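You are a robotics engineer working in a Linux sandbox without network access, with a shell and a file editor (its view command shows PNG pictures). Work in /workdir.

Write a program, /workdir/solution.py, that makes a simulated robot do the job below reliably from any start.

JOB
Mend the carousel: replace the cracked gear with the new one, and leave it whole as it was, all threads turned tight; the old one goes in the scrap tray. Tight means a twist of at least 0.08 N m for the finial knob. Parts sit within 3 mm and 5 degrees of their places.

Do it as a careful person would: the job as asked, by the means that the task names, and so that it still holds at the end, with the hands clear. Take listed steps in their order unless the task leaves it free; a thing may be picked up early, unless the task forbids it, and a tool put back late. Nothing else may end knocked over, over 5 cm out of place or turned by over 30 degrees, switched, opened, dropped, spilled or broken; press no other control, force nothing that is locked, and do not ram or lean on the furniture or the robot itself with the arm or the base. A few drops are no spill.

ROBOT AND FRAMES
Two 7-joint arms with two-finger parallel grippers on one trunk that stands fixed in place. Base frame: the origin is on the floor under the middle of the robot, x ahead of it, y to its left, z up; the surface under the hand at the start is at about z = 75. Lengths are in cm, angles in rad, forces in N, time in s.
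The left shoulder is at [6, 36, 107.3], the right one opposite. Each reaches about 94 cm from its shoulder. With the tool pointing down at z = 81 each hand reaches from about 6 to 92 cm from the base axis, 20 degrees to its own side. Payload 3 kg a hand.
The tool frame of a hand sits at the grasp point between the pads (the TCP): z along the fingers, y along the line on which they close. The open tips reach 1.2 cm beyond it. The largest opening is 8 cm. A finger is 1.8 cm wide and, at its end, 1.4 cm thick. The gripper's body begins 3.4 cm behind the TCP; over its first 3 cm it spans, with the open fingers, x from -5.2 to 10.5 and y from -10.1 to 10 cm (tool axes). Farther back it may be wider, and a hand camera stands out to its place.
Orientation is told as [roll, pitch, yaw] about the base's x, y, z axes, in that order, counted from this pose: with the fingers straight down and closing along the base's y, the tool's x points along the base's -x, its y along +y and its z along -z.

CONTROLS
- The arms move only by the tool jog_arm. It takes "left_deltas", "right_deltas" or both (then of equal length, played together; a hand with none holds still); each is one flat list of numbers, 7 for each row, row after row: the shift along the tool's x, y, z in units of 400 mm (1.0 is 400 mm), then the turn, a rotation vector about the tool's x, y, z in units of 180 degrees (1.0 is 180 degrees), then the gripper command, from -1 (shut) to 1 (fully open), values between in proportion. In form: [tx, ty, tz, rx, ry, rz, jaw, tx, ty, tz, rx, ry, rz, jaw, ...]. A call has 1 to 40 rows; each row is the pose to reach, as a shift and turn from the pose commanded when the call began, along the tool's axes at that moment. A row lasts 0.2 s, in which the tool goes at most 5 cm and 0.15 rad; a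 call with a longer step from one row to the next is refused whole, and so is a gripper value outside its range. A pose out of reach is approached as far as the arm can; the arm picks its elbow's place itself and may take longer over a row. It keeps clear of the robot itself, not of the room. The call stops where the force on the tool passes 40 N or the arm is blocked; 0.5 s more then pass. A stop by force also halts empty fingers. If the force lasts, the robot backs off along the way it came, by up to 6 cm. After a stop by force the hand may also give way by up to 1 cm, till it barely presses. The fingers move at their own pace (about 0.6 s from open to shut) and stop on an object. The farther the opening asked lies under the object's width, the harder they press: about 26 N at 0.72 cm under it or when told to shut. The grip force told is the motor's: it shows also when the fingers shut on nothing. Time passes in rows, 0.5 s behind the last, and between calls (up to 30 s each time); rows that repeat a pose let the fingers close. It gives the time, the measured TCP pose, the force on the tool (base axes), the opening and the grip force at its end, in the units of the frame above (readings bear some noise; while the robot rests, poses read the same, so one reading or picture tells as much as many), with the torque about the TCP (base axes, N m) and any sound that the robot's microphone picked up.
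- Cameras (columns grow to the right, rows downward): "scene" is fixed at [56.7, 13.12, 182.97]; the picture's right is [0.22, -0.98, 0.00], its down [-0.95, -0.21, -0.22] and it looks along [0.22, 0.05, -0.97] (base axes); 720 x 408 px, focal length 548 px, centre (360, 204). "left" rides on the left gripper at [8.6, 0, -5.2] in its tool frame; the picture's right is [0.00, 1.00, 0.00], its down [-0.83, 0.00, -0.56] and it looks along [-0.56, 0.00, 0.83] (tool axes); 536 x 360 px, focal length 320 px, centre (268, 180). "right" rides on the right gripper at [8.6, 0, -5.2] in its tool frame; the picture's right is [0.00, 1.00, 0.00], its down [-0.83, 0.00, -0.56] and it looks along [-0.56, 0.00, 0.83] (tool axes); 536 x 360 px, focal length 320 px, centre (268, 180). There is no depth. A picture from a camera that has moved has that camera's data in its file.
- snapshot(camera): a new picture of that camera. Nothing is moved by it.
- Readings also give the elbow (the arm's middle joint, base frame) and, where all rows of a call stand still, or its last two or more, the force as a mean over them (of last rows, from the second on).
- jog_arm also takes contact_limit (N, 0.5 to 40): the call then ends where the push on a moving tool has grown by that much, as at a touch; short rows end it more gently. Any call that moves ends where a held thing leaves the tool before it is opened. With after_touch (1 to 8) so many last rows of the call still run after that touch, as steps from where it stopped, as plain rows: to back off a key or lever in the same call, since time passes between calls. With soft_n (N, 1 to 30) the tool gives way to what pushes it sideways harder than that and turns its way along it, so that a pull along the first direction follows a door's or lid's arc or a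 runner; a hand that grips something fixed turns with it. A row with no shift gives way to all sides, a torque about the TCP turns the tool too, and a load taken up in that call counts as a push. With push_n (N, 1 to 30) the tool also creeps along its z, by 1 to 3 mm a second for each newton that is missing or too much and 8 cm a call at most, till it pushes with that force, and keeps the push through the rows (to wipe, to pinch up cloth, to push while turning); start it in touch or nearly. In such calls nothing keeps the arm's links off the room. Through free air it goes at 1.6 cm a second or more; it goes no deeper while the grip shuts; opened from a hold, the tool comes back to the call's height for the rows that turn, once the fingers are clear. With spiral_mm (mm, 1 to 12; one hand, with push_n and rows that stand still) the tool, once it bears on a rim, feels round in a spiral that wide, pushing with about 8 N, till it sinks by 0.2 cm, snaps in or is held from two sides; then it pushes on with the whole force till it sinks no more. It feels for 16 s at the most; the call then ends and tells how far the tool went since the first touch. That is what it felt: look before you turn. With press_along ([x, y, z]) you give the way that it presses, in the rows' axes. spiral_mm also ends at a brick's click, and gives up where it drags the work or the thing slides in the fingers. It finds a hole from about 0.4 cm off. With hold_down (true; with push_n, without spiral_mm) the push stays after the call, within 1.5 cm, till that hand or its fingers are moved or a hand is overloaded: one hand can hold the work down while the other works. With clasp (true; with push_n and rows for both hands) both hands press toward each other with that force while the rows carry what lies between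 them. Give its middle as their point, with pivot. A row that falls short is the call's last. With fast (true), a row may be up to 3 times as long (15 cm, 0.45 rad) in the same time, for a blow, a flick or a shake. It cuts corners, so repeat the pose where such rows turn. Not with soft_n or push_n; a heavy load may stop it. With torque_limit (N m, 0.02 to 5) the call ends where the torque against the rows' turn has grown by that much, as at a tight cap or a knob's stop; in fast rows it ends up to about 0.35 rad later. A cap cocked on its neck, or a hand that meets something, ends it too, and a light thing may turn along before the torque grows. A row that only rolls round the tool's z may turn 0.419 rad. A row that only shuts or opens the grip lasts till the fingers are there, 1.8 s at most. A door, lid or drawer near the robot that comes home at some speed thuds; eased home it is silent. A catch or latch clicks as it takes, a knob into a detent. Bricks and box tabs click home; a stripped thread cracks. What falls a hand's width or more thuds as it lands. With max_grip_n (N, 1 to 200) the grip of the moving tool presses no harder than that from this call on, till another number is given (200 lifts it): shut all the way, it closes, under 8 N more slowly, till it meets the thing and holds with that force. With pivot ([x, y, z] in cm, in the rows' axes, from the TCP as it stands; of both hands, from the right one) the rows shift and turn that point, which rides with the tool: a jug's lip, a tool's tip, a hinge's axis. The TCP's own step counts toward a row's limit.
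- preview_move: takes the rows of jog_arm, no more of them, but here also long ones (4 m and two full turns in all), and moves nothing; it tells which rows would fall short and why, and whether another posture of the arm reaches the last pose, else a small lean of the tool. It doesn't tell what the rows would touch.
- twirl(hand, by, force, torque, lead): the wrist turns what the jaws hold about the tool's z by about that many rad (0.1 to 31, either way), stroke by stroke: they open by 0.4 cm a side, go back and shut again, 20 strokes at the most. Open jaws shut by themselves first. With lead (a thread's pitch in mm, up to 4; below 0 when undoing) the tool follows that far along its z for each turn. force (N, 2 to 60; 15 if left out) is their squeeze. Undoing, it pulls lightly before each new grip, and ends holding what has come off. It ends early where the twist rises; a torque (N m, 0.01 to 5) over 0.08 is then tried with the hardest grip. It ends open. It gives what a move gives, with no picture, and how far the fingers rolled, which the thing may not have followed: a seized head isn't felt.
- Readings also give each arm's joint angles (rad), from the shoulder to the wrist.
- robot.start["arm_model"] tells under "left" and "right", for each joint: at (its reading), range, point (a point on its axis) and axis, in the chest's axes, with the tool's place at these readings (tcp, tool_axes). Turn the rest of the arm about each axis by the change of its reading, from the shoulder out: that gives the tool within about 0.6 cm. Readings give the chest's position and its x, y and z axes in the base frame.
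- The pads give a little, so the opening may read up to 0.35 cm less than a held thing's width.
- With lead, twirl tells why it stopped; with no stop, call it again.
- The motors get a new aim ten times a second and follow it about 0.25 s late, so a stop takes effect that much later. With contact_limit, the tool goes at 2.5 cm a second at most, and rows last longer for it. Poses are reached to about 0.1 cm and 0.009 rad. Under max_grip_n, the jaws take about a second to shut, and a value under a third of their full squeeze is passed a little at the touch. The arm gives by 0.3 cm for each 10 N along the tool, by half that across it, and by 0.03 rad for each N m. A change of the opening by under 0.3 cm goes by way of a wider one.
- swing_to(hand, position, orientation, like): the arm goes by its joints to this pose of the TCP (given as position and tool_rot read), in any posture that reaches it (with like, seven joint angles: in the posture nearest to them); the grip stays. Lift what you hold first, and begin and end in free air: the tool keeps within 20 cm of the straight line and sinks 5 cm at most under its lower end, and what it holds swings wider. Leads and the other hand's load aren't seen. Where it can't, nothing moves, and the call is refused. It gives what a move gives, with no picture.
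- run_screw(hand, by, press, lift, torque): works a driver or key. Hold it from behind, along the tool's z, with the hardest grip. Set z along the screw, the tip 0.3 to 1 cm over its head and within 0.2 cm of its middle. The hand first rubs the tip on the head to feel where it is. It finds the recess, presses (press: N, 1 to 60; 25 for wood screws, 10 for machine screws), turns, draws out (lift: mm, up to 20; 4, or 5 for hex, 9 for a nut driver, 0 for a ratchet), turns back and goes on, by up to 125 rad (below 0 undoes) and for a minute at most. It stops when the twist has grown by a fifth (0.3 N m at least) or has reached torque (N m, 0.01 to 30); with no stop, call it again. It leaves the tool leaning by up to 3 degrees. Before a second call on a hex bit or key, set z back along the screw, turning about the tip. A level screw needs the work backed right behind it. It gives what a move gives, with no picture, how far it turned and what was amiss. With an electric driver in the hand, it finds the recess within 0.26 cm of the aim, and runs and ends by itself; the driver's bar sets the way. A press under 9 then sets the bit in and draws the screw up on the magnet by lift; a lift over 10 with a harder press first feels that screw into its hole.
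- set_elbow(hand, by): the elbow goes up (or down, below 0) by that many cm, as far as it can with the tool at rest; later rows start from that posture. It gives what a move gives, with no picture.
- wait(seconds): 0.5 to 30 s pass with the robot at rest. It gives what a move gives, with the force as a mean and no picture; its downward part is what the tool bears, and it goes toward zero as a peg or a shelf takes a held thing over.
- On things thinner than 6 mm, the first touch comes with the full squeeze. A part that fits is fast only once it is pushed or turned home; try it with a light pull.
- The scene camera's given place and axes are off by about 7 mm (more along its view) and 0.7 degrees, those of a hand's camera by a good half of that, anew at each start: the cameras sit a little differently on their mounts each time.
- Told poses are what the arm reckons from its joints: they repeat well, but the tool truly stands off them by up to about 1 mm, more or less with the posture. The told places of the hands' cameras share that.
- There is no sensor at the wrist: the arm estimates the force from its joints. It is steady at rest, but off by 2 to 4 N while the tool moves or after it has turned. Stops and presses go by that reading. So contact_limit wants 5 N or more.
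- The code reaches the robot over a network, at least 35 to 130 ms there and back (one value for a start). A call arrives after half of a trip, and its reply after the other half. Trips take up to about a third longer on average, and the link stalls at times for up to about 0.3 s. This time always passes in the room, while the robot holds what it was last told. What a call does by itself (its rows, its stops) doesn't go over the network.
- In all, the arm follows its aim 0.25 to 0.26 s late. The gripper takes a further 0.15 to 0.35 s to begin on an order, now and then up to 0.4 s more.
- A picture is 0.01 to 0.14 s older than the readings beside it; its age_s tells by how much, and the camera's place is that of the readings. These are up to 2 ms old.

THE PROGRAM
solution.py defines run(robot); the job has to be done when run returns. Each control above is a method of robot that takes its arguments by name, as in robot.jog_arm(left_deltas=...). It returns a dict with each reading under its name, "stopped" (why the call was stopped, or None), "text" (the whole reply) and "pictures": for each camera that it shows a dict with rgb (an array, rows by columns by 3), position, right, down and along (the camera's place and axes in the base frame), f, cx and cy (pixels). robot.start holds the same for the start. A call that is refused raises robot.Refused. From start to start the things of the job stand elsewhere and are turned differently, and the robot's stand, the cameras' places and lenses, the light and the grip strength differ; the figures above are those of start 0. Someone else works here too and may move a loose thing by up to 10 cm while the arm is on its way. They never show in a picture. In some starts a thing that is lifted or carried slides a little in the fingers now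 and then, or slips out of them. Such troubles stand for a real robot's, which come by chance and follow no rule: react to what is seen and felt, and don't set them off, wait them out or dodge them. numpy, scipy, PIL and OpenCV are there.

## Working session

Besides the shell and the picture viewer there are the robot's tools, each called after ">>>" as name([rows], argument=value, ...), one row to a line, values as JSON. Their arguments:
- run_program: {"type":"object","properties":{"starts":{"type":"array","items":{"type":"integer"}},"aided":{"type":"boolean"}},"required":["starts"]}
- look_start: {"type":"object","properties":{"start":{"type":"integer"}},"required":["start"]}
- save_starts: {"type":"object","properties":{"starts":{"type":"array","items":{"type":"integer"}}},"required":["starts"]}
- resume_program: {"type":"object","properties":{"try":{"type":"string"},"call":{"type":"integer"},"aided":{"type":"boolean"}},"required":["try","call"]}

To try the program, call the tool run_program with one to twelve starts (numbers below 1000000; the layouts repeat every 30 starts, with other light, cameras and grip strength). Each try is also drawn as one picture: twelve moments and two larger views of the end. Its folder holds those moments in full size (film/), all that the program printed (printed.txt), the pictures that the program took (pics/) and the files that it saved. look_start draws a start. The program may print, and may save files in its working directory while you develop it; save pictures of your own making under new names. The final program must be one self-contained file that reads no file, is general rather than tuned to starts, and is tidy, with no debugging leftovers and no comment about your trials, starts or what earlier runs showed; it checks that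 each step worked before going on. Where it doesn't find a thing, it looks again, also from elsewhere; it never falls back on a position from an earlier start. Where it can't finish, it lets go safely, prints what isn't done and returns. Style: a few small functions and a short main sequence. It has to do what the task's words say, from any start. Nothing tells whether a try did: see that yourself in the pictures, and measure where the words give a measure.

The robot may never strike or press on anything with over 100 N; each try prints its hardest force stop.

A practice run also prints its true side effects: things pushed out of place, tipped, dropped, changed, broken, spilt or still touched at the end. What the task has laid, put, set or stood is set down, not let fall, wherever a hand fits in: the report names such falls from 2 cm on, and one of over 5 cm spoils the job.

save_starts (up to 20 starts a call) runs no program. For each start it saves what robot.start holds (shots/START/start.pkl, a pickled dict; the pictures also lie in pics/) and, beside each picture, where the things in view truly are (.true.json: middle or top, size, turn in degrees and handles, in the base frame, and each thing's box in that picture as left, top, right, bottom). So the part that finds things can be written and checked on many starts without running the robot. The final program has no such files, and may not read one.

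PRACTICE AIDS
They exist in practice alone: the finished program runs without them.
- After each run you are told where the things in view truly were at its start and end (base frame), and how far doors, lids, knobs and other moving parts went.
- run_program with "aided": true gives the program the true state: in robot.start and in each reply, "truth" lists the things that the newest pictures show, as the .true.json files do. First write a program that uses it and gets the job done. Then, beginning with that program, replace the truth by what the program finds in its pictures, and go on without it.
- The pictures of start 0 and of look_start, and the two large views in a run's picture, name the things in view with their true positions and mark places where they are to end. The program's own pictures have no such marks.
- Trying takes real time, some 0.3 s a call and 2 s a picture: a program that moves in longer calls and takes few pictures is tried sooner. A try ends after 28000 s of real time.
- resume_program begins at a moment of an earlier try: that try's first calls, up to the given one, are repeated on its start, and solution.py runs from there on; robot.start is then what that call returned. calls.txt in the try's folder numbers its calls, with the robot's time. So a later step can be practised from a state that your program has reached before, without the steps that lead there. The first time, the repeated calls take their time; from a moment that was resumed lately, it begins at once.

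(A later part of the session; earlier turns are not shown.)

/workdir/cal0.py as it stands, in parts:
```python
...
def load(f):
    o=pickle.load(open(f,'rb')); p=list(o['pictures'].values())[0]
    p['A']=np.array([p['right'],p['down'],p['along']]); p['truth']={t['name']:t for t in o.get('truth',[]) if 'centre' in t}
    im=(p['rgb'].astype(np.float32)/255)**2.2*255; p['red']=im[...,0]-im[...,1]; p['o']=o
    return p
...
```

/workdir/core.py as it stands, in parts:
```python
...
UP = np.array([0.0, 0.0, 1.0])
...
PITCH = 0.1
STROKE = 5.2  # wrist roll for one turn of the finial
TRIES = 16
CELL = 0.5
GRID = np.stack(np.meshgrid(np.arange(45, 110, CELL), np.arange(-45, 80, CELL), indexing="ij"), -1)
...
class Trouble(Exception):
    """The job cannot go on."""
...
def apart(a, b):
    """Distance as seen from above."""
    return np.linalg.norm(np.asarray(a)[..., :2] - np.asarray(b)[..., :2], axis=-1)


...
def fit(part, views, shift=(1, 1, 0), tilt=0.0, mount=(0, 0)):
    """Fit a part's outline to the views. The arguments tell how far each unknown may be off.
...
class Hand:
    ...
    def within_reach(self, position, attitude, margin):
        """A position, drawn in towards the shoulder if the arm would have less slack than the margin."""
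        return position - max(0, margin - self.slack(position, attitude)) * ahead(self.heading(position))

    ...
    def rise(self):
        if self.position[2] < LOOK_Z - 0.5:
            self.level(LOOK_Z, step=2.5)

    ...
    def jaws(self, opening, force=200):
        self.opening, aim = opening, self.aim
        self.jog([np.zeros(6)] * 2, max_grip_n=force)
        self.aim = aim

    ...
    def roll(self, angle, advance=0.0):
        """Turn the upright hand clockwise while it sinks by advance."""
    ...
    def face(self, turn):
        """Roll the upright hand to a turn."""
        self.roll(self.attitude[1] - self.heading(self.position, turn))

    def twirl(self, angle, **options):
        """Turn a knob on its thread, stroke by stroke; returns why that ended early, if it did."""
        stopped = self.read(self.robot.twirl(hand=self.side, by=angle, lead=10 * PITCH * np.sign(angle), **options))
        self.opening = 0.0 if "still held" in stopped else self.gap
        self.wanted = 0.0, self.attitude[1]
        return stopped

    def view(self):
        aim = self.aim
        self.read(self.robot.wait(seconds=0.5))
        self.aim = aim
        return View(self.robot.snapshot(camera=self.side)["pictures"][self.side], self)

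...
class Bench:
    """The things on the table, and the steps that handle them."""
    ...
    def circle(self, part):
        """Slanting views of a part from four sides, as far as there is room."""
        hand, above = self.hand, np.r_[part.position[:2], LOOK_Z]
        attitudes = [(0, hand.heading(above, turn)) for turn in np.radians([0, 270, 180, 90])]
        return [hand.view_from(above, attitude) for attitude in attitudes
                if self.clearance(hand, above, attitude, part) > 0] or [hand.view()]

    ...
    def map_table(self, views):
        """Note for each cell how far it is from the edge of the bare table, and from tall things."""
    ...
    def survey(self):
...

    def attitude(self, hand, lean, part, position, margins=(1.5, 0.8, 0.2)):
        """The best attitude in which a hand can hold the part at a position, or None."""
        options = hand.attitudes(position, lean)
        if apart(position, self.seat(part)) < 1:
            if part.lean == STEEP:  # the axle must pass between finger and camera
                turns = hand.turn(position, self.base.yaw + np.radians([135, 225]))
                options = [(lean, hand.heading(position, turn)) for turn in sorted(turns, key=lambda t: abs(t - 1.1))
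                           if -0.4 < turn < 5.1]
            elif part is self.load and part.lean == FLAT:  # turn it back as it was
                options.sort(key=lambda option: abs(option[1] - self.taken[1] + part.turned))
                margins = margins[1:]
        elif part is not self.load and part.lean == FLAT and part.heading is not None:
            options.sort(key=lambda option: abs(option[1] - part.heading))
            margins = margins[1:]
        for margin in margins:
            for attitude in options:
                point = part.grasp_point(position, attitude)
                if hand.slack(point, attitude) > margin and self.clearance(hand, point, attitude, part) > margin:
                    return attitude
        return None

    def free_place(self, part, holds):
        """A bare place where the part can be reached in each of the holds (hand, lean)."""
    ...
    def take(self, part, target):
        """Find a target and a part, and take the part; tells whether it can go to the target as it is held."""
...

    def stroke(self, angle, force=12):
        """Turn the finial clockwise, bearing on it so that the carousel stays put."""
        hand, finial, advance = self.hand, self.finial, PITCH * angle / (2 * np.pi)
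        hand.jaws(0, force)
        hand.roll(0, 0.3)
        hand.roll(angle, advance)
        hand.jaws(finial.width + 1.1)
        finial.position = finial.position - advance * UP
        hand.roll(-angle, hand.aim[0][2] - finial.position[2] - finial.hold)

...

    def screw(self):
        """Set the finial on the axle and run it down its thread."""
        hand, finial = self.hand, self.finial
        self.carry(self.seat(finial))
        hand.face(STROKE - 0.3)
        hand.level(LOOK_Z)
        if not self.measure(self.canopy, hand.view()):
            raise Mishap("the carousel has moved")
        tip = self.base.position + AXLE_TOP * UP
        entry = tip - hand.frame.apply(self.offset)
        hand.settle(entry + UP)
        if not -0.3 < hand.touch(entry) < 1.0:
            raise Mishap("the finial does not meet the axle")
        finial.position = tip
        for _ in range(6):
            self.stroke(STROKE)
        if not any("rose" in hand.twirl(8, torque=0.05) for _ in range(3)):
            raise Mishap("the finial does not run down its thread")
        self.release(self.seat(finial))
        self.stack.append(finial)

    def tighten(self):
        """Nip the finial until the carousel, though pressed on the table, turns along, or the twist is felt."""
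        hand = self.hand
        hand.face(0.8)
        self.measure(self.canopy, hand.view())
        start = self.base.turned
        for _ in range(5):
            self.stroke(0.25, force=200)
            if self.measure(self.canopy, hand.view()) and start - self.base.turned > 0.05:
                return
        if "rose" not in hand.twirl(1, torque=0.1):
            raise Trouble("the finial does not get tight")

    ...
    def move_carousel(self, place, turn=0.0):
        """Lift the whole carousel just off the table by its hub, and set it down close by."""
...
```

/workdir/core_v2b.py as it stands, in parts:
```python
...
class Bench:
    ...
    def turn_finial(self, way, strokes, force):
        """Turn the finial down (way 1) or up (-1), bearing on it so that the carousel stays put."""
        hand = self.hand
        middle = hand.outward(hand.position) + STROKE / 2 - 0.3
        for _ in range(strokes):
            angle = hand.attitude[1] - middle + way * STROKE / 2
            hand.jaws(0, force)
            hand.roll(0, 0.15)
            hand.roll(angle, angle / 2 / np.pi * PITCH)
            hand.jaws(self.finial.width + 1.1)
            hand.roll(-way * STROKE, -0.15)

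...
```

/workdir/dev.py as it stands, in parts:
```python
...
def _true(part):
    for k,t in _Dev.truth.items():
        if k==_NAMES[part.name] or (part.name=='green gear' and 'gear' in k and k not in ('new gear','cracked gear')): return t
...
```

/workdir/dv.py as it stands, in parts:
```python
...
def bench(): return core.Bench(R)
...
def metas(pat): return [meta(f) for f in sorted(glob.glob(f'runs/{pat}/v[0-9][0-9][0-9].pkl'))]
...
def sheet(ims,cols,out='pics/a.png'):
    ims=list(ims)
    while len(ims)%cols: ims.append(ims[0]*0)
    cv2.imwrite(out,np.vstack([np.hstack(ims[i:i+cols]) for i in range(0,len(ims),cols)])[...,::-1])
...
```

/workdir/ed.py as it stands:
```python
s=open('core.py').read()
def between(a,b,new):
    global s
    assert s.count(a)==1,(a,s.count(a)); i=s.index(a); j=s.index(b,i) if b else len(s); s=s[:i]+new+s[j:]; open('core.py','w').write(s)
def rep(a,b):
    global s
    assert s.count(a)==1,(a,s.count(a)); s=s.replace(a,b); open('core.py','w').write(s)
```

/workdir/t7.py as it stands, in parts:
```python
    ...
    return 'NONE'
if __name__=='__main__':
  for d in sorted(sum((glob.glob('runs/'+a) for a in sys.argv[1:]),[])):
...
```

```bash
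cd /workdir && grep -E 'roll<stroke<(unscrew|tighten)' runs/039_start34/printed.txt | grep -v 'gap 3' | sed -E 's/.*stroke<([a-z]).*F\[([^]]*)\].* g([0-9.]+).*/\1 \2 g\3;/' | tr -s ' \n' ' '; cat > dev_exp2.py <<'EOF'
def _run(robot):
    b=Bench(robot); b.survey(); h=b.left; f=b.finial
    closer=h.within_reach(f.position,(0,0),2)-f.position
    if closer.any(): b.move_carousel(b.base.position+closer)
    b.take(f,None); h.jaws(3.4); h.face(0.8)
    def rd():
        o=robot.r.wait(seconds=0.5); return np.r_[o['left_ft_force'][2],o['left_ft_torque'][2]]
    def yaws():
        h.view(); return [(_true(p) or {}).get('yaw') for p in (b.base,b.canopy,f)]
    print('EXP',yaws())
    for ang,bear in [(-.4,.6),(-.4,.6),(.4,.3),(.4,.3),(.25,.3),(.25,.3),(.25,.6),(.25,.6),(.25,1),(.25,1),(-.4,.3),(-.4,.6),(-.4,1)]:
        h.jaws(0); z=rd(); h.roll(0,bear); a=rd(); h.roll(ang); c=rd(); g=robot.r.wait(seconds=.5)['left_grasp_force']; h.jaws(3.4); d=rd(); h.roll(-ang,h.aim[0][2]-f.position[2]-f.hold)
        print('EXP',ang,bear,'F%.0f T%.2f'%(c[0]-z[0],c[1]-d[1]),*yaws())
    print('EXP grip',g); h.rise()
EOF
cat core.py dev.py dev_exp2.py > solution.py
```

```text
u -2.5 3.8 6.4 g26.1; u -1.8 2.3 5.8 g26.4; u -0.3 1.3 4.9 g11.0; u 3.3 2.5 1.5 g10.5; u -1.1 0.3 6.8 g10.0; u 5.3 2.3 3.2 g9.9; u -0.6 0.2 7.1 g9.8; u 7.5 3.3 2.6 g10.1; u -1. -0.3 6. g10.6; u 6.1 2.6 3. g10.0; u 0.1 1.5 7. g10.1; u 7.4 3.1 3.3 g9.8; u -0.1 1.4 7.2 g9.9; u 4.7 4.6 2.6 g10.2; u 0.3 0.9 6.7 g9.9; u 7.3 2.3 1.5 g10.0; t -5.1 -2.7 6.5 g25.5; t -5.7 -3.7 5.4 g25.7; t -5.5 -4.3 8.1 g26.5; t -2.3 -2.8 6.3 g26.1; t -5.3 -3.4 7.3 g25.9; t -5.4 -4.2 6.1 g25.4; t -4.7 -3.4 6.2 g26.0; t -4.3 -3.9 7.5 g26.1; t -5.3 -4.4 5.7 g25.8; t -1.7 -4. 6.2 g25.5; 
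```

>>> run_program(starts=[34,46,16,10,3,30], aided=true)

```text
start 34: the program ran to its end; ended at 294 s after 226 calls; force stops 0; side effects: none; picture: runs/040_start34/film.png
truly, at the start (base frame, cm): carousel base middle [83.5, 19.8, 82.2], turned -138.0 degrees; base lid middle [83.5, 19.8, 78.6], turned -138.0 degrees; car platform middle [83.5, 19.8, 82.8], turned -138.0 degrees; striped canopy middle [83.5, 19.8, 86.5], turned -138.0 degrees; new gear middle [85.2, 37.2, 75.9], turned -119.0 degrees; finial knob middle [83.5, 19.8, 89.8], turned -138.0 degrees; scrap tray top [70.4, -6.0, 75.4], turned -118.0 degrees
truly, at the end (base frame, cm): carousel base middle [82.9, 19.9, 82.2], turned -146.0 degrees; base lid middle [82.9, 19.9, 78.6], turned -147.0 degrees; car platform middle [82.9, 19.9, 82.8], turned -146.0 degrees; striped canopy middle [82.9, 19.9, 86.5], turned -146.0 degrees; new gear middle [85.2, 37.2, 75.9], turned -119.0 degrees; finial knob middle [82.9, 19.9, 89.8], turned -77.0 degrees; scrap tray top [70.4, -6.0, 75.4], turned -118.0 degrees; leaflet middle [106.0, 40.2, 88.3], turned -94.0 degrees; scrap tray middle [70.4, -6.0, 76.5], turned -118.0 degrees; mug middle [110.5, -5.0, 79.7], turned -50.0 degrees

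start 46: the program ran to its end; ended at 257 s after 212 calls; force stops 0; side effects: none; picture: runs/040_start46/film.png
truly, at the start (base frame, cm): carousel base middle [81.1, 23.4, 82.2], turned -67.0 degrees; base lid middle [81.1, 23.4, 78.6], turned -67.0 degrees; car platform middle [81.1, 23.4, 82.8], turned -67.0 degrees; striped canopy middle [81.1, 23.4, 86.5], turned -67.0 degrees; new gear middle [74.0, 34.4, 75.9], turned -85.0 degrees; finial knob middle [81.1, 23.4, 89.8], turned -67.0 degrees; scrap tray top [71.8, 3.0, 75.4], turned -64.0 degrees; scrap tray middle [71.8, 3.0, 76.5], turned -64.0 degrees
truly, at the end (base frame, cm): carousel base middle [81.3, 23.4, 82.2], turned -68.0 degrees; base lid middle [81.3, 23.4, 78.6], turned -68.0 degrees; car platform middle [81.3, 23.4, 82.8], turned -67.0 degrees; striped canopy middle [81.3, 23.4, 86.5], turned -67.0 degrees; new gear middle [74.0, 34.4, 75.9], turned -85.0 degrees; finial knob middle [81.3, 23.4, 89.8], turned 0.0 degrees; scrap tray top [71.8, 3.0, 75.4], turned -64.0 degrees; scrap tray middle [71.8, 3.0, 76.5], turned -64.0 degrees; leaflet middle [104.7, 43.2, 88.3], turned -85.0 degrees; mug middle [110.5, 0.0, 79.7], turned -50.0 degrees

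start 16: the program ran to its end; ended at 280 s after 212 calls; force stops 0; side effects: none; picture: runs/040_start16/film.png
truly, at the start (base frame, cm): carousel base middle [81.1, 23.4, 82.2], turned -67.0 degrees; base lid middle [81.1, 23.4, 78.6], turned -67.0 degrees; car platform middle [81.1, 23.4, 82.8], turned -67.0 degrees; striped canopy middle [81.1, 23.4, 86.5], turned -67.0 degrees; new gear middle [74.0, 34.4, 75.9], turned -85.0 degrees; finial knob middle [81.1, 23.4, 89.8], turned -67.0 degrees; scrap tray top [71.8, 3.0, 75.4], turned -64.0 degrees; scrap tray middle [71.8, 3.0, 76.5], turned -64.0 degrees
truly, at the end (base frame, cm): carousel base middle [81.5, 23.8, 82.2], turned -84.0 degrees; base lid middle [81.5, 23.8, 78.6], turned -84.0 degrees; car platform middle [81.5, 23.8, 82.8], turned -81.0 degrees; striped canopy middle [81.5, 23.8, 86.5], turned -81.0 degrees; new gear middle [74.0, 34.4, 75.9], turned -85.0 degrees; finial knob middle [81.5, 23.8, 89.8], turned -22.0 degrees; scrap tray top [71.8, 3.0, 75.4], turned -64.0 degrees; scrap tray middle [71.8, 3.0, 76.5], turned -64.0 degrees; leaflet middle [104.7, 43.2, 88.3], turned -85.0 degrees; mug middle [110.5, 0.0, 79.7], turned -50.0 degrees

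start 10: the program ran to its end; ended at 272 s after 212 calls; force stops 0; side effects: none; picture: runs/040_start10/film.png
truly, at the start (base frame, cm): carousel base middle [77.0, 12.3, 82.2], turned -82.0 degrees; base lid middle [77.0, 12.3, 78.6], turned -82.0 degrees; car platform middle [77.0, 12.3, 82.8], turned -82.0 degrees; striped canopy middle [77.0, 12.3, 86.5], turned -82.0 degrees; new gear middle [76.2, 27.8, 75.9], turned 39.0 degrees; finial knob middle [77.0, 12.3, 89.8], turned -82.0 degrees; scrap tray top [75.5, -13.0, 75.4], turned -118.0 degrees; scrap tray middle [75.5, -13.0, 76.5], turned -118.0 degrees
truly, at the end (base frame, cm): carousel base middle [77.1, 12.2, 82.2], turned -89.0 degrees; base lid middle [77.1, 12.2, 78.6], turned -89.0 degrees; car platform middle [77.1, 12.2, 82.8], turned -88.0 degrees; striped canopy middle [77.1, 12.2, 86.5], turned -88.0 degrees; new gear middle [76.2, 27.8, 75.9], turned 39.0 degrees; finial knob middle [77.1, 12.2, 89.8], turned -22.0 degrees; scrap tray top [75.5, -13.0, 75.4], turned -118.0 degrees; scrap tray middle [75.5, -13.0, 76.5], turned -118.0 degrees; leaflet middle [105.2, 32.1, 88.3], turned -72.0 degrees

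start 3: the program ran to its end; ended at 272 s after 218 calls; force stops 0; side effects: none; picture: runs/040_start3/film.png
truly, at the start (base frame, cm): carousel base middle [78.9, 9.5, 82.2], turned -71.0 degrees; base lid middle [78.9, 9.5, 78.6], turned -71.0 degrees; car platform middle [78.9, 9.5, 82.8], turned -71.0 degrees; striped canopy middle [78.9, 9.5, 86.5], turned -71.0 degrees; new gear middle [84.3, 31.1, 75.9], turned -112.0 degrees; finial knob middle [78.9, 9.5, 89.8], turned -71.0 degrees; scrap tray top [85.7, -20.1, 75.4], turned -55.0 degrees
truly, at the end (base frame, cm): carousel base middle [79.7, 9.9, 82.2], turned -116.0 degrees; base lid middle [79.7, 9.9, 78.6], turned -114.0 degrees; car platform middle [79.7, 9.9, 82.8], turned -112.0 degrees; striped canopy middle [79.7, 9.9, 86.5], turned -112.0 degrees; new gear middle [84.3, 31.1, 75.9], turned -112.0 degrees; finial knob middle [79.7, 9.9, 89.8], turned -53.0 degrees; scrap tray top [85.7, -20.1, 75.4], turned -55.0 degrees; leaflet middle [103.0, 25.8, 88.3], turned -100.0 degrees; scrap tray middle [85.7, -20.1, 76.5], turned -55.0 degrees

start 30: the program ran to its end; ended at 274 s after 212 calls; force stops 0; side effects: none; picture: runs/040_start30/film.png
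truly, at the start (base frame, cm): carousel base middle [75.5, 21.3, 82.2], turned -57.0 degrees; base lid middle [75.5, 21.3, 78.6], turned -57.0 degrees; car platform middle [75.5, 21.3, 82.8], turned -57.0 degrees; striped canopy middle [75.5, 21.3, 86.5], turned -57.0 degrees; new gear middle [70.8, 35.1, 75.9], turned -169.0 degrees; finial knob middle [75.5, 21.3, 89.8], turned -57.0 degrees; scrap tray top [81.7, -6.0, 75.4], turned -65.0 degrees
truly, at the end (base frame, cm): carousel base middle [75.9, 21.3, 82.2], turned -64.0 degrees; base lid middle [75.8, 21.4, 78.6], turned -64.0 degrees; car platform middle [75.9, 21.3, 82.8], turned -63.0 degrees; striped canopy middle [75.9, 21.3, 86.5], turned -63.0 degrees; new gear middle [70.8, 35.1, 75.9], turned -169.0 degrees; finial knob middle [75.9, 21.3, 89.8], turned 3.0 degrees; scrap tray top [81.7, -6.0, 75.4], turned -65.0 degrees; scrap tray middle [81.7, -6.0, 76.5], turned -65.0 degrees; leaflet middle [108.9, 39.0, 88.3], turned -83.0 degrees
```

```bash
cd /workdir && paste $(for d in runs/040_*; do f=/tmp/$(basename $d).txt; (echo $d; grep ^EXP $d/printed.txt | sed 's/EXP //; s/\.0\b//g') | awk '{printf "%-38s\n",$0}' > $f; echo $f; done) | tr -s ' ' | tr '\t' '|'; grep -c heard runs/040_*/printed.txt | tr '\n' ' '
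```

```text
runs/040_start10 |runs/040_start16 |runs/040_start3 |runs/040_start30 |runs/040_start34 |runs/040_start46 
[-82, -82, -82] |[-67, -67, -67] |[-71, -71, -71] |[-57, -57, -57] |[-138, -138, -138] |[-67, -67, -67] 
-0.4 0.6 F7 T-0.07 -82 -82 -59 |-0.4 0.6 F9 T0.10 -67 -67 -44 |-0.4 0.6 F8 T0.06 -71 -71 -48 |-0.4 0.6 F9 T0.05 -57 -57 -35 |-0.4 0.6 F9 T-0.02 -138 -138 -115 |-0.4 0.6 F9 T0.03 -67 -67 -45 
-0.4 0.6 F7 T-0.04 -82 -82 -36 |-0.4 0.6 F8 T-0.18 -67 -67 -21 |-0.4 0.6 F10 T0.01 -71 -71 -25 |-0.4 0.6 F11 T0.01 -57 -57 -12 |-0.4 0.6 F9 T-0.04 -138 -138 -92 |-0.4 0.6 F10 T0.02 -67 -67 -22 
0.4 0.3 F3 T-0.05 -82 -82 -59 |0.4 0.3 F4 T-0.02 -67 -67 -44 |0.4 0.3 F6 T-0.10 -71 -71 -48 |0.4 0.3 F6 T0.00 -58 -58 -35 |0.4 0.3 F5 T-0.17 -138 -138 -115 |0.4 0.3 F5 T0.04 -67 -67 -45 
0.4 0.3 F5 T0.02 -82 -82 -81 |0.4 0.3 F6 T-0.07 -67 -67 -66 |0.4 0.3 F4 T0.01 -73 -73 -71 |0.4 0.3 F5 T0.13 -58 -58 -57 |0.4 0.3 F6 T0.08 -138 -138 -137 |0.4 0.3 F4 T0.09 -67 -67 -67 
0.25 0.3 F6 T0.08 -86 -86 -86 |0.25 0.3 F7 T0.17 -70 -70 -70 |0.25 0.3 F5 T0.17 -82 -82 -82 |0.25 0.3 F5 T0.08 -62 -62 -62 |0.25 0.3 F5 T0.12 -146 -146 -146 |0.25 0.3 F4 T0.11 -67 -67 -67 
0.25 0.3 F4 T0.12 -89 -88 -89 |0.25 0.3 F3 T0.24 -78 -76 -78 |0.25 0.3 F4 T0.22 -93 -92 -93 |0.25 0.3 F6 T0.19 -63 -62 -63 |0.25 0.3 F6 T0.14 -146 -146 -146 |0.25 0.3 F4 T0.12 -67 -67 -67 
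0.25 0.6 F6 T0.08 -89 -88 -89 |0.25 0.6 F10 T0.00 -78 -77 -78 |0.25 0.6 F7 T0.22 -104 -102 -104 |0.25 0.6 F10 T0.17 -65 -64 -65 |0.25 0.6 F9 T0.07 -146 -146 -146 |0.25 0.6 F10 T0.05 -67 -67 -67 
0.25 0.6 F10 T0.15 -89 -88 -89 |0.25 0.6 F9 T0.16 -83 -81 -83 |0.25 0.6 F8 T0.16 -114 -111 -114 |0.25 0.6 F9 T0.09 -65 -64 -65 |0.25 0.6 F10 T0.25 -146 -146 -146 |0.25 0.6 F11 T0.15 -67 -67 -67 
0.25 1 F13 T0.10 -89 -88 -89 |0.25 1 F11 T0.18 -84 -83 -84 |0.25 1 F15 T0.24 -117 -114 -117 |0.25 1 F17 T0.18 -65 -64 -65 |0.25 1 F15 T0.25 -146 -146 -146 |0.25 1 F15 T-0.07 -67 -67 -67 
0.25 1 F14 T0.11 -89 -89 -89 |0.25 1 F15 T0.15 -91 -88 -91 |0.25 1 F14 T0.21 -122 -118 -122 |0.25 1 F14 T0.22 -65 -64 -65 |0.25 1 F15 T0.17 -146 -146 -146 |0.25 1 F16 T0.04 -67 -67 -67 
-0.4 0.3 F6 T0.04 -89 -88 -67 |-0.4 0.3 F4 T0.12 -86 -84 -68 |-0.4 0.3 F6 T-0.08 -116 -112 -99 |-0.4 0.3 F5 T-0.02 -64 -63 -43 |-0.4 0.3 F3 T0.10 -146 -146 -123 |-0.4 0.3 F5 T0.00 -67 -67 -45 
-0.4 0.6 F8 T0.05 -89 -88 -44 |-0.4 0.6 F8 T0.01 -84 -81 -45 |-0.4 0.6 F5 T-0.04 -116 -112 -76 |-0.4 0.6 F11 T-0.01 -64 -63 -20 |-0.4 0.6 F12 T-0.05 -146 -146 -100 |-0.4 0.6 F8 T0.07 -67 -67 -23 
-0.4 1 F12 T0.01 -89 -88 -22 |-0.4 1 F14 T-0.17 -84 -81 -22 |-0.4 1 F14 T-0.03 -116 -112 -53 |-0.4 1 F17 T0.03 -64 -63 3 |-0.4 1 F13 T-0.03 -146 -146 -77 |-0.4 1 F15 T0.03 -68 -67 0 
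grip 44.8 |grip 38.5 |grip 42.5 |grip 33.3 |grip 26.3 |grip 24 
runs/040_start10/printed.txt:0 runs/040_start16/printed.txt:0 runs/040_start3/printed.txt:0 runs/040_start30/printed.txt:0 runs/040_start34/printed.txt:0 runs/040_start46/printed.txt:0 
```

```bash
cd /workdir && for s in 34 46 30 36 42 43; do echo -n "$s: "; grep -E '(roll<stroke|twirl)<unscrew' runs/039_start$s/printed.txt | sed -n '7,9p;22,25p' | sed -E 's/.* p\[([^]]*)\] F\[([^]]*)\].* g([0-9.]+) q[^]]*\](.*(fingers.*))?/\1 F\2 g\3 \5;/' | tr -s ' \n' ' '; echo; done; python - <<'EOF'
import cv2,glob,numpy as np
fs=sorted(glob.glob('/workdir/runs/039_start34/film/*'));print([f.split('/')[-1] for f in fs])
EOF
grep -E 'twirl|^ *(10[5-8]|7[2-6])\b' runs/039_start34/calls.txt | cut -c1-100
```

```text
34: 82.93 19.91 90.14 F-1.1 0.3 6.8 g10.0 ; 83.04 19.93 90.2 F5.3 2.3 3.2 g9.9 ; 82.95 19.93 90.24 F 2. -0.1 1.8 g0.0 ; 82.96 19.88 90.56 F0.3 0.9 6.7 g9.9 ; 83.01 19.97 90.61 F7.3 2.3 1.5 g10.0 ; 83.01 19.89 90.69 F2.6 0.4 0.9 g0.0 ; 83.02 20.13 91.34 F 4.1 1.7 -2. g25.8 fingers rolled: -11.083', 'strokes: 7']; 
46: 81.2 23.31 90.2 F-2.6 1. 5.4 g11.6 ; 81.18 23.23 90.29 F 6.9 -2.6 9.8 g11.7 ; 81.23 23.31 90.32 F-0.5 0.5 -0.4 g0.1 ; 81.15 23.27 90.58 F-2.2 0.6 4.9 g11.7 ; 81.22 23.35 90.7 F 9.9 -2.5 10.5 g12.3 ; 81.21 23.3 90.68 F0.3 0.1 0. g0.1 ; 81.26 23.18 91.35 F 9.3 -2.5 4.4 g14.6 fingers rolled: -8.552', 'strokes: 3']; 
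30: 75.54 21.26 90.18 F-1.9 2.7 6. g9.6 ; 75.51 21.23 90.29 F-1.5 3.9 5.6 g9.7 ; 75.57 21.16 90.27 F 0.7 -0.5 0. g0.2 ; 75.54 21.19 90.54 F-2. 0.5 6.4 g10.1 ; 75.55 21.21 90.59 F0.7 1.4 5. g10.2 ; 75.56 21.18 90.68 F 0.3 -1.1 0.9 g0.0 ; 75.52 21.23 91.14 F 0.8 0.3 -1.6 g12.1 fingers rolled: -5.411', 'strokes: 2']; 
36: 80.12 13.74 90.19 F-2.4 1.6 4.4 g10.6 ; 80.1 13.74 90.24 F1.5 1.6 8.4 g9.9 ; 80.08 13.75 90.21 F-1.6 0.1 -0.2 g0.1 ; 80.13 13.73 90.55 F-3.3 0.9 4.6 g10.5 ; 80.13 13.73 90.58 F1.8 0.9 7.6 g9.8 ; 80.1 13.76 90.65 F 0.2 -1. 0.2 g0.2 ; 80.06 13.75 91.21 F3.4 0.5 3.5 g15.3 fingers rolled: -5.236', 'strokes: 2']; 
42: 80.92 28.7 90.18 F0.5 2.7 4.8 g12.1 ; 80.91 28.72 90.21 F 1.1 6.4 12.7 g12.2 ; 80.92 28.57 90.27 F-0.6 -0.6 0.5 g0.1 ; 80.93 28.65 90.56 F-1.6 2.2 5.6 g12.8 ; 80.93 28.66 90.6 F 0.3 5.3 12.5 g12.1 ; 80.86 28.62 90.55 F-0.1 0.4 -0.1 g0.1 ; 80.87 28.61 91.1 F0.5 4.3 6.8 g12.4 fingers rolled: -5.411', 'strokes: 2']; 
43: 80.28 10.23 90.1 F-3.1 -0.3 3. g12.6 ; 80.44 10.35 90.16 F3.4 3. 6.6 g12.0 ; 80.32 10.26 90.14 F 1.6 -0.6 -0.2 g0.0 ; 80.35 10.32 90.49 F 0.5 -0.2 3.4 g11.5 ; 80.37 10.32 90.55 F1.8 3.8 5.6 g11.8 ; 80.32 10.28 90.68 F 3.3 -2. -1.2 g0.1 ; 80.36 10.34 91.14 F0.4 3.7 1.8 g14.7 fingers rolled: -5.236', 'strokes: 2']; 
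['00_0s.png', '01_28s.png', '02_67s.png', '03_88s.png', '04_128s.png', '05_164s.png', '06_302s.png', '07_377s.png', '08_524s.png', '09_649s.png', '10_874s.png', '11_962s.png']
72 109.8 s jog_arm
73 111.6 s jog_arm
74 112.8 s jog_arm
75 116.2 s jog_arm
76 118.1 s jog_arm
105 186.9 s jog_arm
106 188.8 s jog_arm
107 192.3 s jog_arm
108 253.2 s twirl
405 874.2 s twirl
445 930.7 s twirl
```

```bash
cd /workdir && cat > solution.py <<'EOF'
def run(robot):
    def show():
        o=robot.snapshot(camera='left'); print([(t['name'][:4],t['centre'],t['yaw'],t['tilt']) for t in o['truth'] if t['name'][:4] in('caro','fini') and 'centre' in t])
    show()
    for i in range(6):
        o=robot.twirl(hand='left',by=-2.7,lead=-1); print(o['stopped'],o['left_position'],o['left_ft_force'],o['left_grasp_force'],o['text'].split('\n')[-2:]); show()
        if o['stopped'] and 'come off' in o['stopped']: break
EOF
```

```text
(no output)
```

>>> resume_program(try="039_start34", call=107, aided=true)

```text
start 34: the program ran to its end; ended at 213 s after 5 calls; force stops 0; side effects: ca finial is still touched; picture: runs/041_start34/film.png
truly, at the start (base frame, cm): carousel base middle [83.5, 19.8, 82.2], turned -138.0 degrees; base lid middle [83.5, 19.8, 78.6], turned -138.0 degrees; car platform middle [83.5, 19.8, 82.8], turned -138.0 degrees; striped canopy middle [83.5, 19.8, 86.5], turned -138.0 degrees; new gear middle [85.2, 37.2, 75.9], turned -119.0 degrees; finial knob middle [83.5, 19.8, 89.8], turned -138.0 degrees; scrap tray top [70.4, -6.0, 75.4], turned -118.0 degrees
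truly, at the end (base frame, cm): carousel base middle [83.0, 19.9, 82.2], turned -137.0 degrees; base lid middle [83.0, 19.8, 78.6], turned -137.0 degrees; car platform middle [83.0, 19.8, 82.8], turned -137.0 degrees; striped canopy middle [83.0, 19.8, 86.5], turned -137.0 degrees; new gear middle [85.2, 37.2, 75.9], turned -119.0 degrees; finial knob middle [83.0, 19.9, 90.9], turned 119.0 degrees; scrap tray top [70.4, -6.0, 75.4], turned -118.0 degrees; leaflet middle [106.0, 40.2, 88.3], turned -94.0 degrees; scrap tray middle [70.4, -6.0, 76.5], turned -118.0 degrees; mug middle [110.5, -5.0, 79.7], turned -50.0 degrees
[('caro', [83.0, 19.9, 82.2], -137.0, 0), ('fini', [83.0, 19.9, 90.3], 175.0, 0)]
None [83.06, 19.82, 90.7] [1.7, 1.9, 0.7] 0.1 ['fingers rolled: -2.705', 'strokes: 2']
[('caro', [83.0, 19.9, 82.2], -137.0, 0), ('fini', [83.0, 19.9, 90.3], -31.0, 0)]
it has come off its thread and is still held [83.01, 19.91, 91.24] [4.1, 2.2, -4.5] 15.1 ['strokes: 2', 'stopped: it has come off its thread and is still held']
[('caro', [83.0, 19.9, 82.2], -137.0, 0), ('fini', [83.0, 19.9, 90.9], 119.0, 0)]
```

```bash
cd /workdir && cat > solution.py <<'EOF'
def run(robot):
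    def show():
        o=robot.snapshot(camera='left'); print([(t['name'][:4],t['centre'],t['yaw'],t['tilt']) for t in o['truth'] if t['name'][:4] in('caro','fini') and 'centre' in t])
    o=robot.jog_arm(left_deltas=[0,0,0,0,0,0,-1]*2,max_grip_n=200); print(o['left_ft_force'])
    for i in range(3):
        o=robot.jog_arm(left_deltas=sum(([0,0,-k*.1/40,0,0,0,-1] for k in range(1,6)),[])); print(o['stopped'],o['left_position'],o['left_ft_force']); show()
EOF
```

```text
(no output)
```

>>> resume_program(try="039_start34", call=107, aided=true)

```text
start 34: the program ran to its end; ended at 199 s after 7 calls; force stops 0; side effects: ca finial is still touched; picture: runs/042_start34/film.png
truly, at the start (base frame, cm): carousel base middle [83.5, 19.8, 82.2], turned -138.0 degrees; base lid middle [83.5, 19.8, 78.6], turned -138.0 degrees; car platform middle [83.5, 19.8, 82.8], turned -138.0 degrees; striped canopy middle [83.5, 19.8, 86.5], turned -138.0 degrees; new gear middle [85.2, 37.2, 75.9], turned -119.0 degrees; finial knob middle [83.5, 19.8, 89.8], turned -138.0 degrees; scrap tray top [70.4, -6.0, 75.4], turned -118.0 degrees
truly, at the end (base frame, cm): carousel base middle [83.0, 19.9, 82.2], turned -137.0 degrees; base lid middle [83.0, 19.9, 78.6], turned -137.0 degrees; car platform middle [83.0, 19.8, 82.8], turned -137.0 degrees; striped canopy middle [83.0, 19.8, 86.5], turned -137.0 degrees; new gear middle [85.2, 37.2, 75.9], turned -119.0 degrees; finial knob middle [83.0, 19.8, 91.4], turned 173.0 degrees; scrap tray top [70.4, -6.0, 75.4], turned -118.0 degrees; leaflet middle [106.0, 40.2, 88.3], turned -94.0 degrees; scrap tray middle [70.4, -6.0, 76.5], turned -118.0 degrees; mug middle [110.5, -5.0, 79.7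], turned -50.0 degrees
[0.7, -0.7, 1.9]
None [82.96, 19.87, 91.19] [0.9, -0.4, -0.2]
[('caro', [83.0, 19.9, 82.2], -137.0, 0), ('fini', [83.1, 19.8, 90.3], 173.0, 0)]
None [82.94, 19.86, 91.63] [0.3, -0.9, -1.2]
[('caro', [83.0, 19.9, 82.2], -137.0, 0), ('fini', [83.0, 19.8, 90.8], 173.0, 0)]
None [82.96, 19.89, 92.24] [1.4, 0.9, -0.5]
[('caro', [83.0, 19.9, 82.2], -137.0, 0), ('fini', [83.0, 19.8, 91.4], 173.0, 0)]
```

```bash
cd /workdir && cat > e36.py <<'EOF'
from ed import *
between('    def stroke(self, angle, force=12):','    def screw(self):','''    def stroke(self, angle, hard=False):
        """Turn the finial clockwise, bearing on it so that the carousel stays put."""
        hand, finial, advance = self.hand, self.finial, PITCH * angle / (2 * np.pi)
        hand.jaws(0, 200 if hard else 12)
        hand.roll(0, 0.6 if hard else 0.3)
        hand.roll(angle, advance)
        hand.jaws(finial.width + 1.1)
        finial.position = finial.position - advance * UP
        hand.roll(-angle, hand.aim[0][2] - finial.position[2] - finial.hold)

    def unscrew(self):
        """Turn the finial until it can be lifted without the carousel, and keep hold of it."""
        hand, finial, canopy = self.hand, self.finial, self.canopy
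        for turns in THREAD_TURNS + 1, 2, THREAD_TURNS:
            hand.jaws(finial.width + 1.1)
            hand.face(-0.3)
            self.stroke(-0.5, hard=True)
            for _ in range(turns):
                self.stroke(-STROKE)
            hand.jaws(0)
            hand.roll(0, -1.3)
            if fit(canopy, [hand.view()], (1, 1, 1))[0][2] < canopy.position[2] + 0.4:
                return
            hand.roll(0, 1.3)
        raise Trouble("the finial does not come off")

''')
rep("for turns in THREAD_TURNS + 1, 2, THREAD_TURNS:","for strokes in THREAD + 1, 2, THREAD:")
rep("for _ in range(turns):","for _ in range(strokes):")
rep("STROKE = 5.2  # wrist roll for one turn of the finial\n","STROKE = 5.2  # how far the wrist rolls between two grips of the finial\nTHREAD = 7  # the length of its thread, in strokes\n")
rep("for _ in range(6):\n            self.stroke(STROKE)","for _ in range(THREAD - 1):\n            self.stroke(STROKE)")
rep("self.stroke(0.25, force=200)","self.stroke(0.25, hard=True)")
rep("margins=(1.5, 0.8, 0.2)","margins=(1.5, 0.8, 0.1)")
EOF
python e36.py; cat > t27.py <<'EOF'
# cache of table maps and layouts for planning
from dv import *
out={}
for d in sorted(glob.glob('runs/0[23][0-9]_*'),reverse=True):
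    s=int(d.split('start')[1])%30
    if s in out: continue
    ms=metas(d[5:])
    if len(ms)<16 or 'survey' not in ms[3]['who'] and 'look' not in ms[3]['who']: continue
    b=bench(); o=next((m for m in ms if 'grasp' in m['who']),None)
    if o is None: continue
    for p in b.things: p.position=o['things'][p.name][0]
    b.table=o['table']; b.map_table([view(m) for m in ms[:4]])
    out[s]=dict(things={p.name:p.position for p in b.things},maps=(b.on_table,b.to_edge,b.to_clutter),table=b.table,yaw=ms[-1]['things']['base'][1],d=d)
pickle.dump(out,open('layouts.pkl','wb')); print(sorted(out))
EOF
OMP_NUM_THREADS=1 python t27.py; cat > t28.py <<'EOF'
from dv import *
import time
L=pickle.load(open('layouts.pkl','rb'))
def setup(s):
    o=L[s]; b=bench(); b.on_table,b.to_edge,b.to_clutter=o['maps']; b.table=o['table']; b.base.yaw=o['yaw']
    for p in b.things: p.position=o['things'][p.name]
    return b
def plan(s):
    b=setup(s); res=[]
    for p in b.finial,b.canopy,b.platform,b.lid,b.drive:
        b.stack.remove(p); p.position=b.free_place(p,[(b.left,p.lean)])
        res.append((apart(p.position,b.left.shoulder),b.to_edge[apart(GRID,p.position)<.3].min()))
    return b,np.array(res)
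def draw(s,b):
    k=3; im=np.dstack([(b.to_edge>0)*110+(b.to_clutter==0)*50]*3).astype(np.uint8); im[abs(apart(GRID,b.left.shoulder)-78.5)<.25]=200
    im=cv2.resize(im,None,fx=k,fy=k,interpolation=0)
    for p,c in zip(b.things,[(0,0,255),(0,0,255),(0,255,0),(255,255,0),(255,255,255),(255,0,0),(200,150,0),(200,255,255),(255,120,0)]):
        q=(p.position[:2]-GRID[0,0])/CELL*k; cv2.circle(im,(int(q[1]),int(q[0])),int(p.radius/CELL*k),c,-1)
    im=cv2.resize(im[::-1,::-1],None,fx=1/k,fy=1/k,interpolation=cv2.INTER_AREA); cv2.putText(im,str(s),(3,122),0,.4,(255,255,0),1); return im
if __name__=='__main__':
    ims=[]; R_=[]; t0=time.time()
    for s in sorted(L):
        b,r=plan(s); ims.append(draw(s,b)); R_.append(r)
    R_=np.array(R_); print('far',np.sort(R_[...,0].ravel())[::-1][:30].round(0),'edge',np.sort(R_[...,1].ravel())[:12],time.time()-t0); sheet(ims,5)
EOF
OMP_NUM_THREADS=1 python t28.py
```

```text
[0, 1, 2, 3, 4, 5, 6, 7, 8, 9, 10, 11, 12, 13, 14, 15, 16, 17, 18, 19, 20, 21, 22, 23, 24, 25, 26, 27, 28, 29]
far [86. 85. 85. 83. 81. 81. 81. 81. 80. 79. 79. 79. 79. 79. 79. 78. 78. 78. 78. 77. 77. 77. 77. 77. 77. 77. 77. 77. 77. 76.] edge [6.8  6.95 6.96 7.52 7.52 7.52 7.52 7.52 7.52 7.52 7.52 7.52] 14.18614149093628
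```

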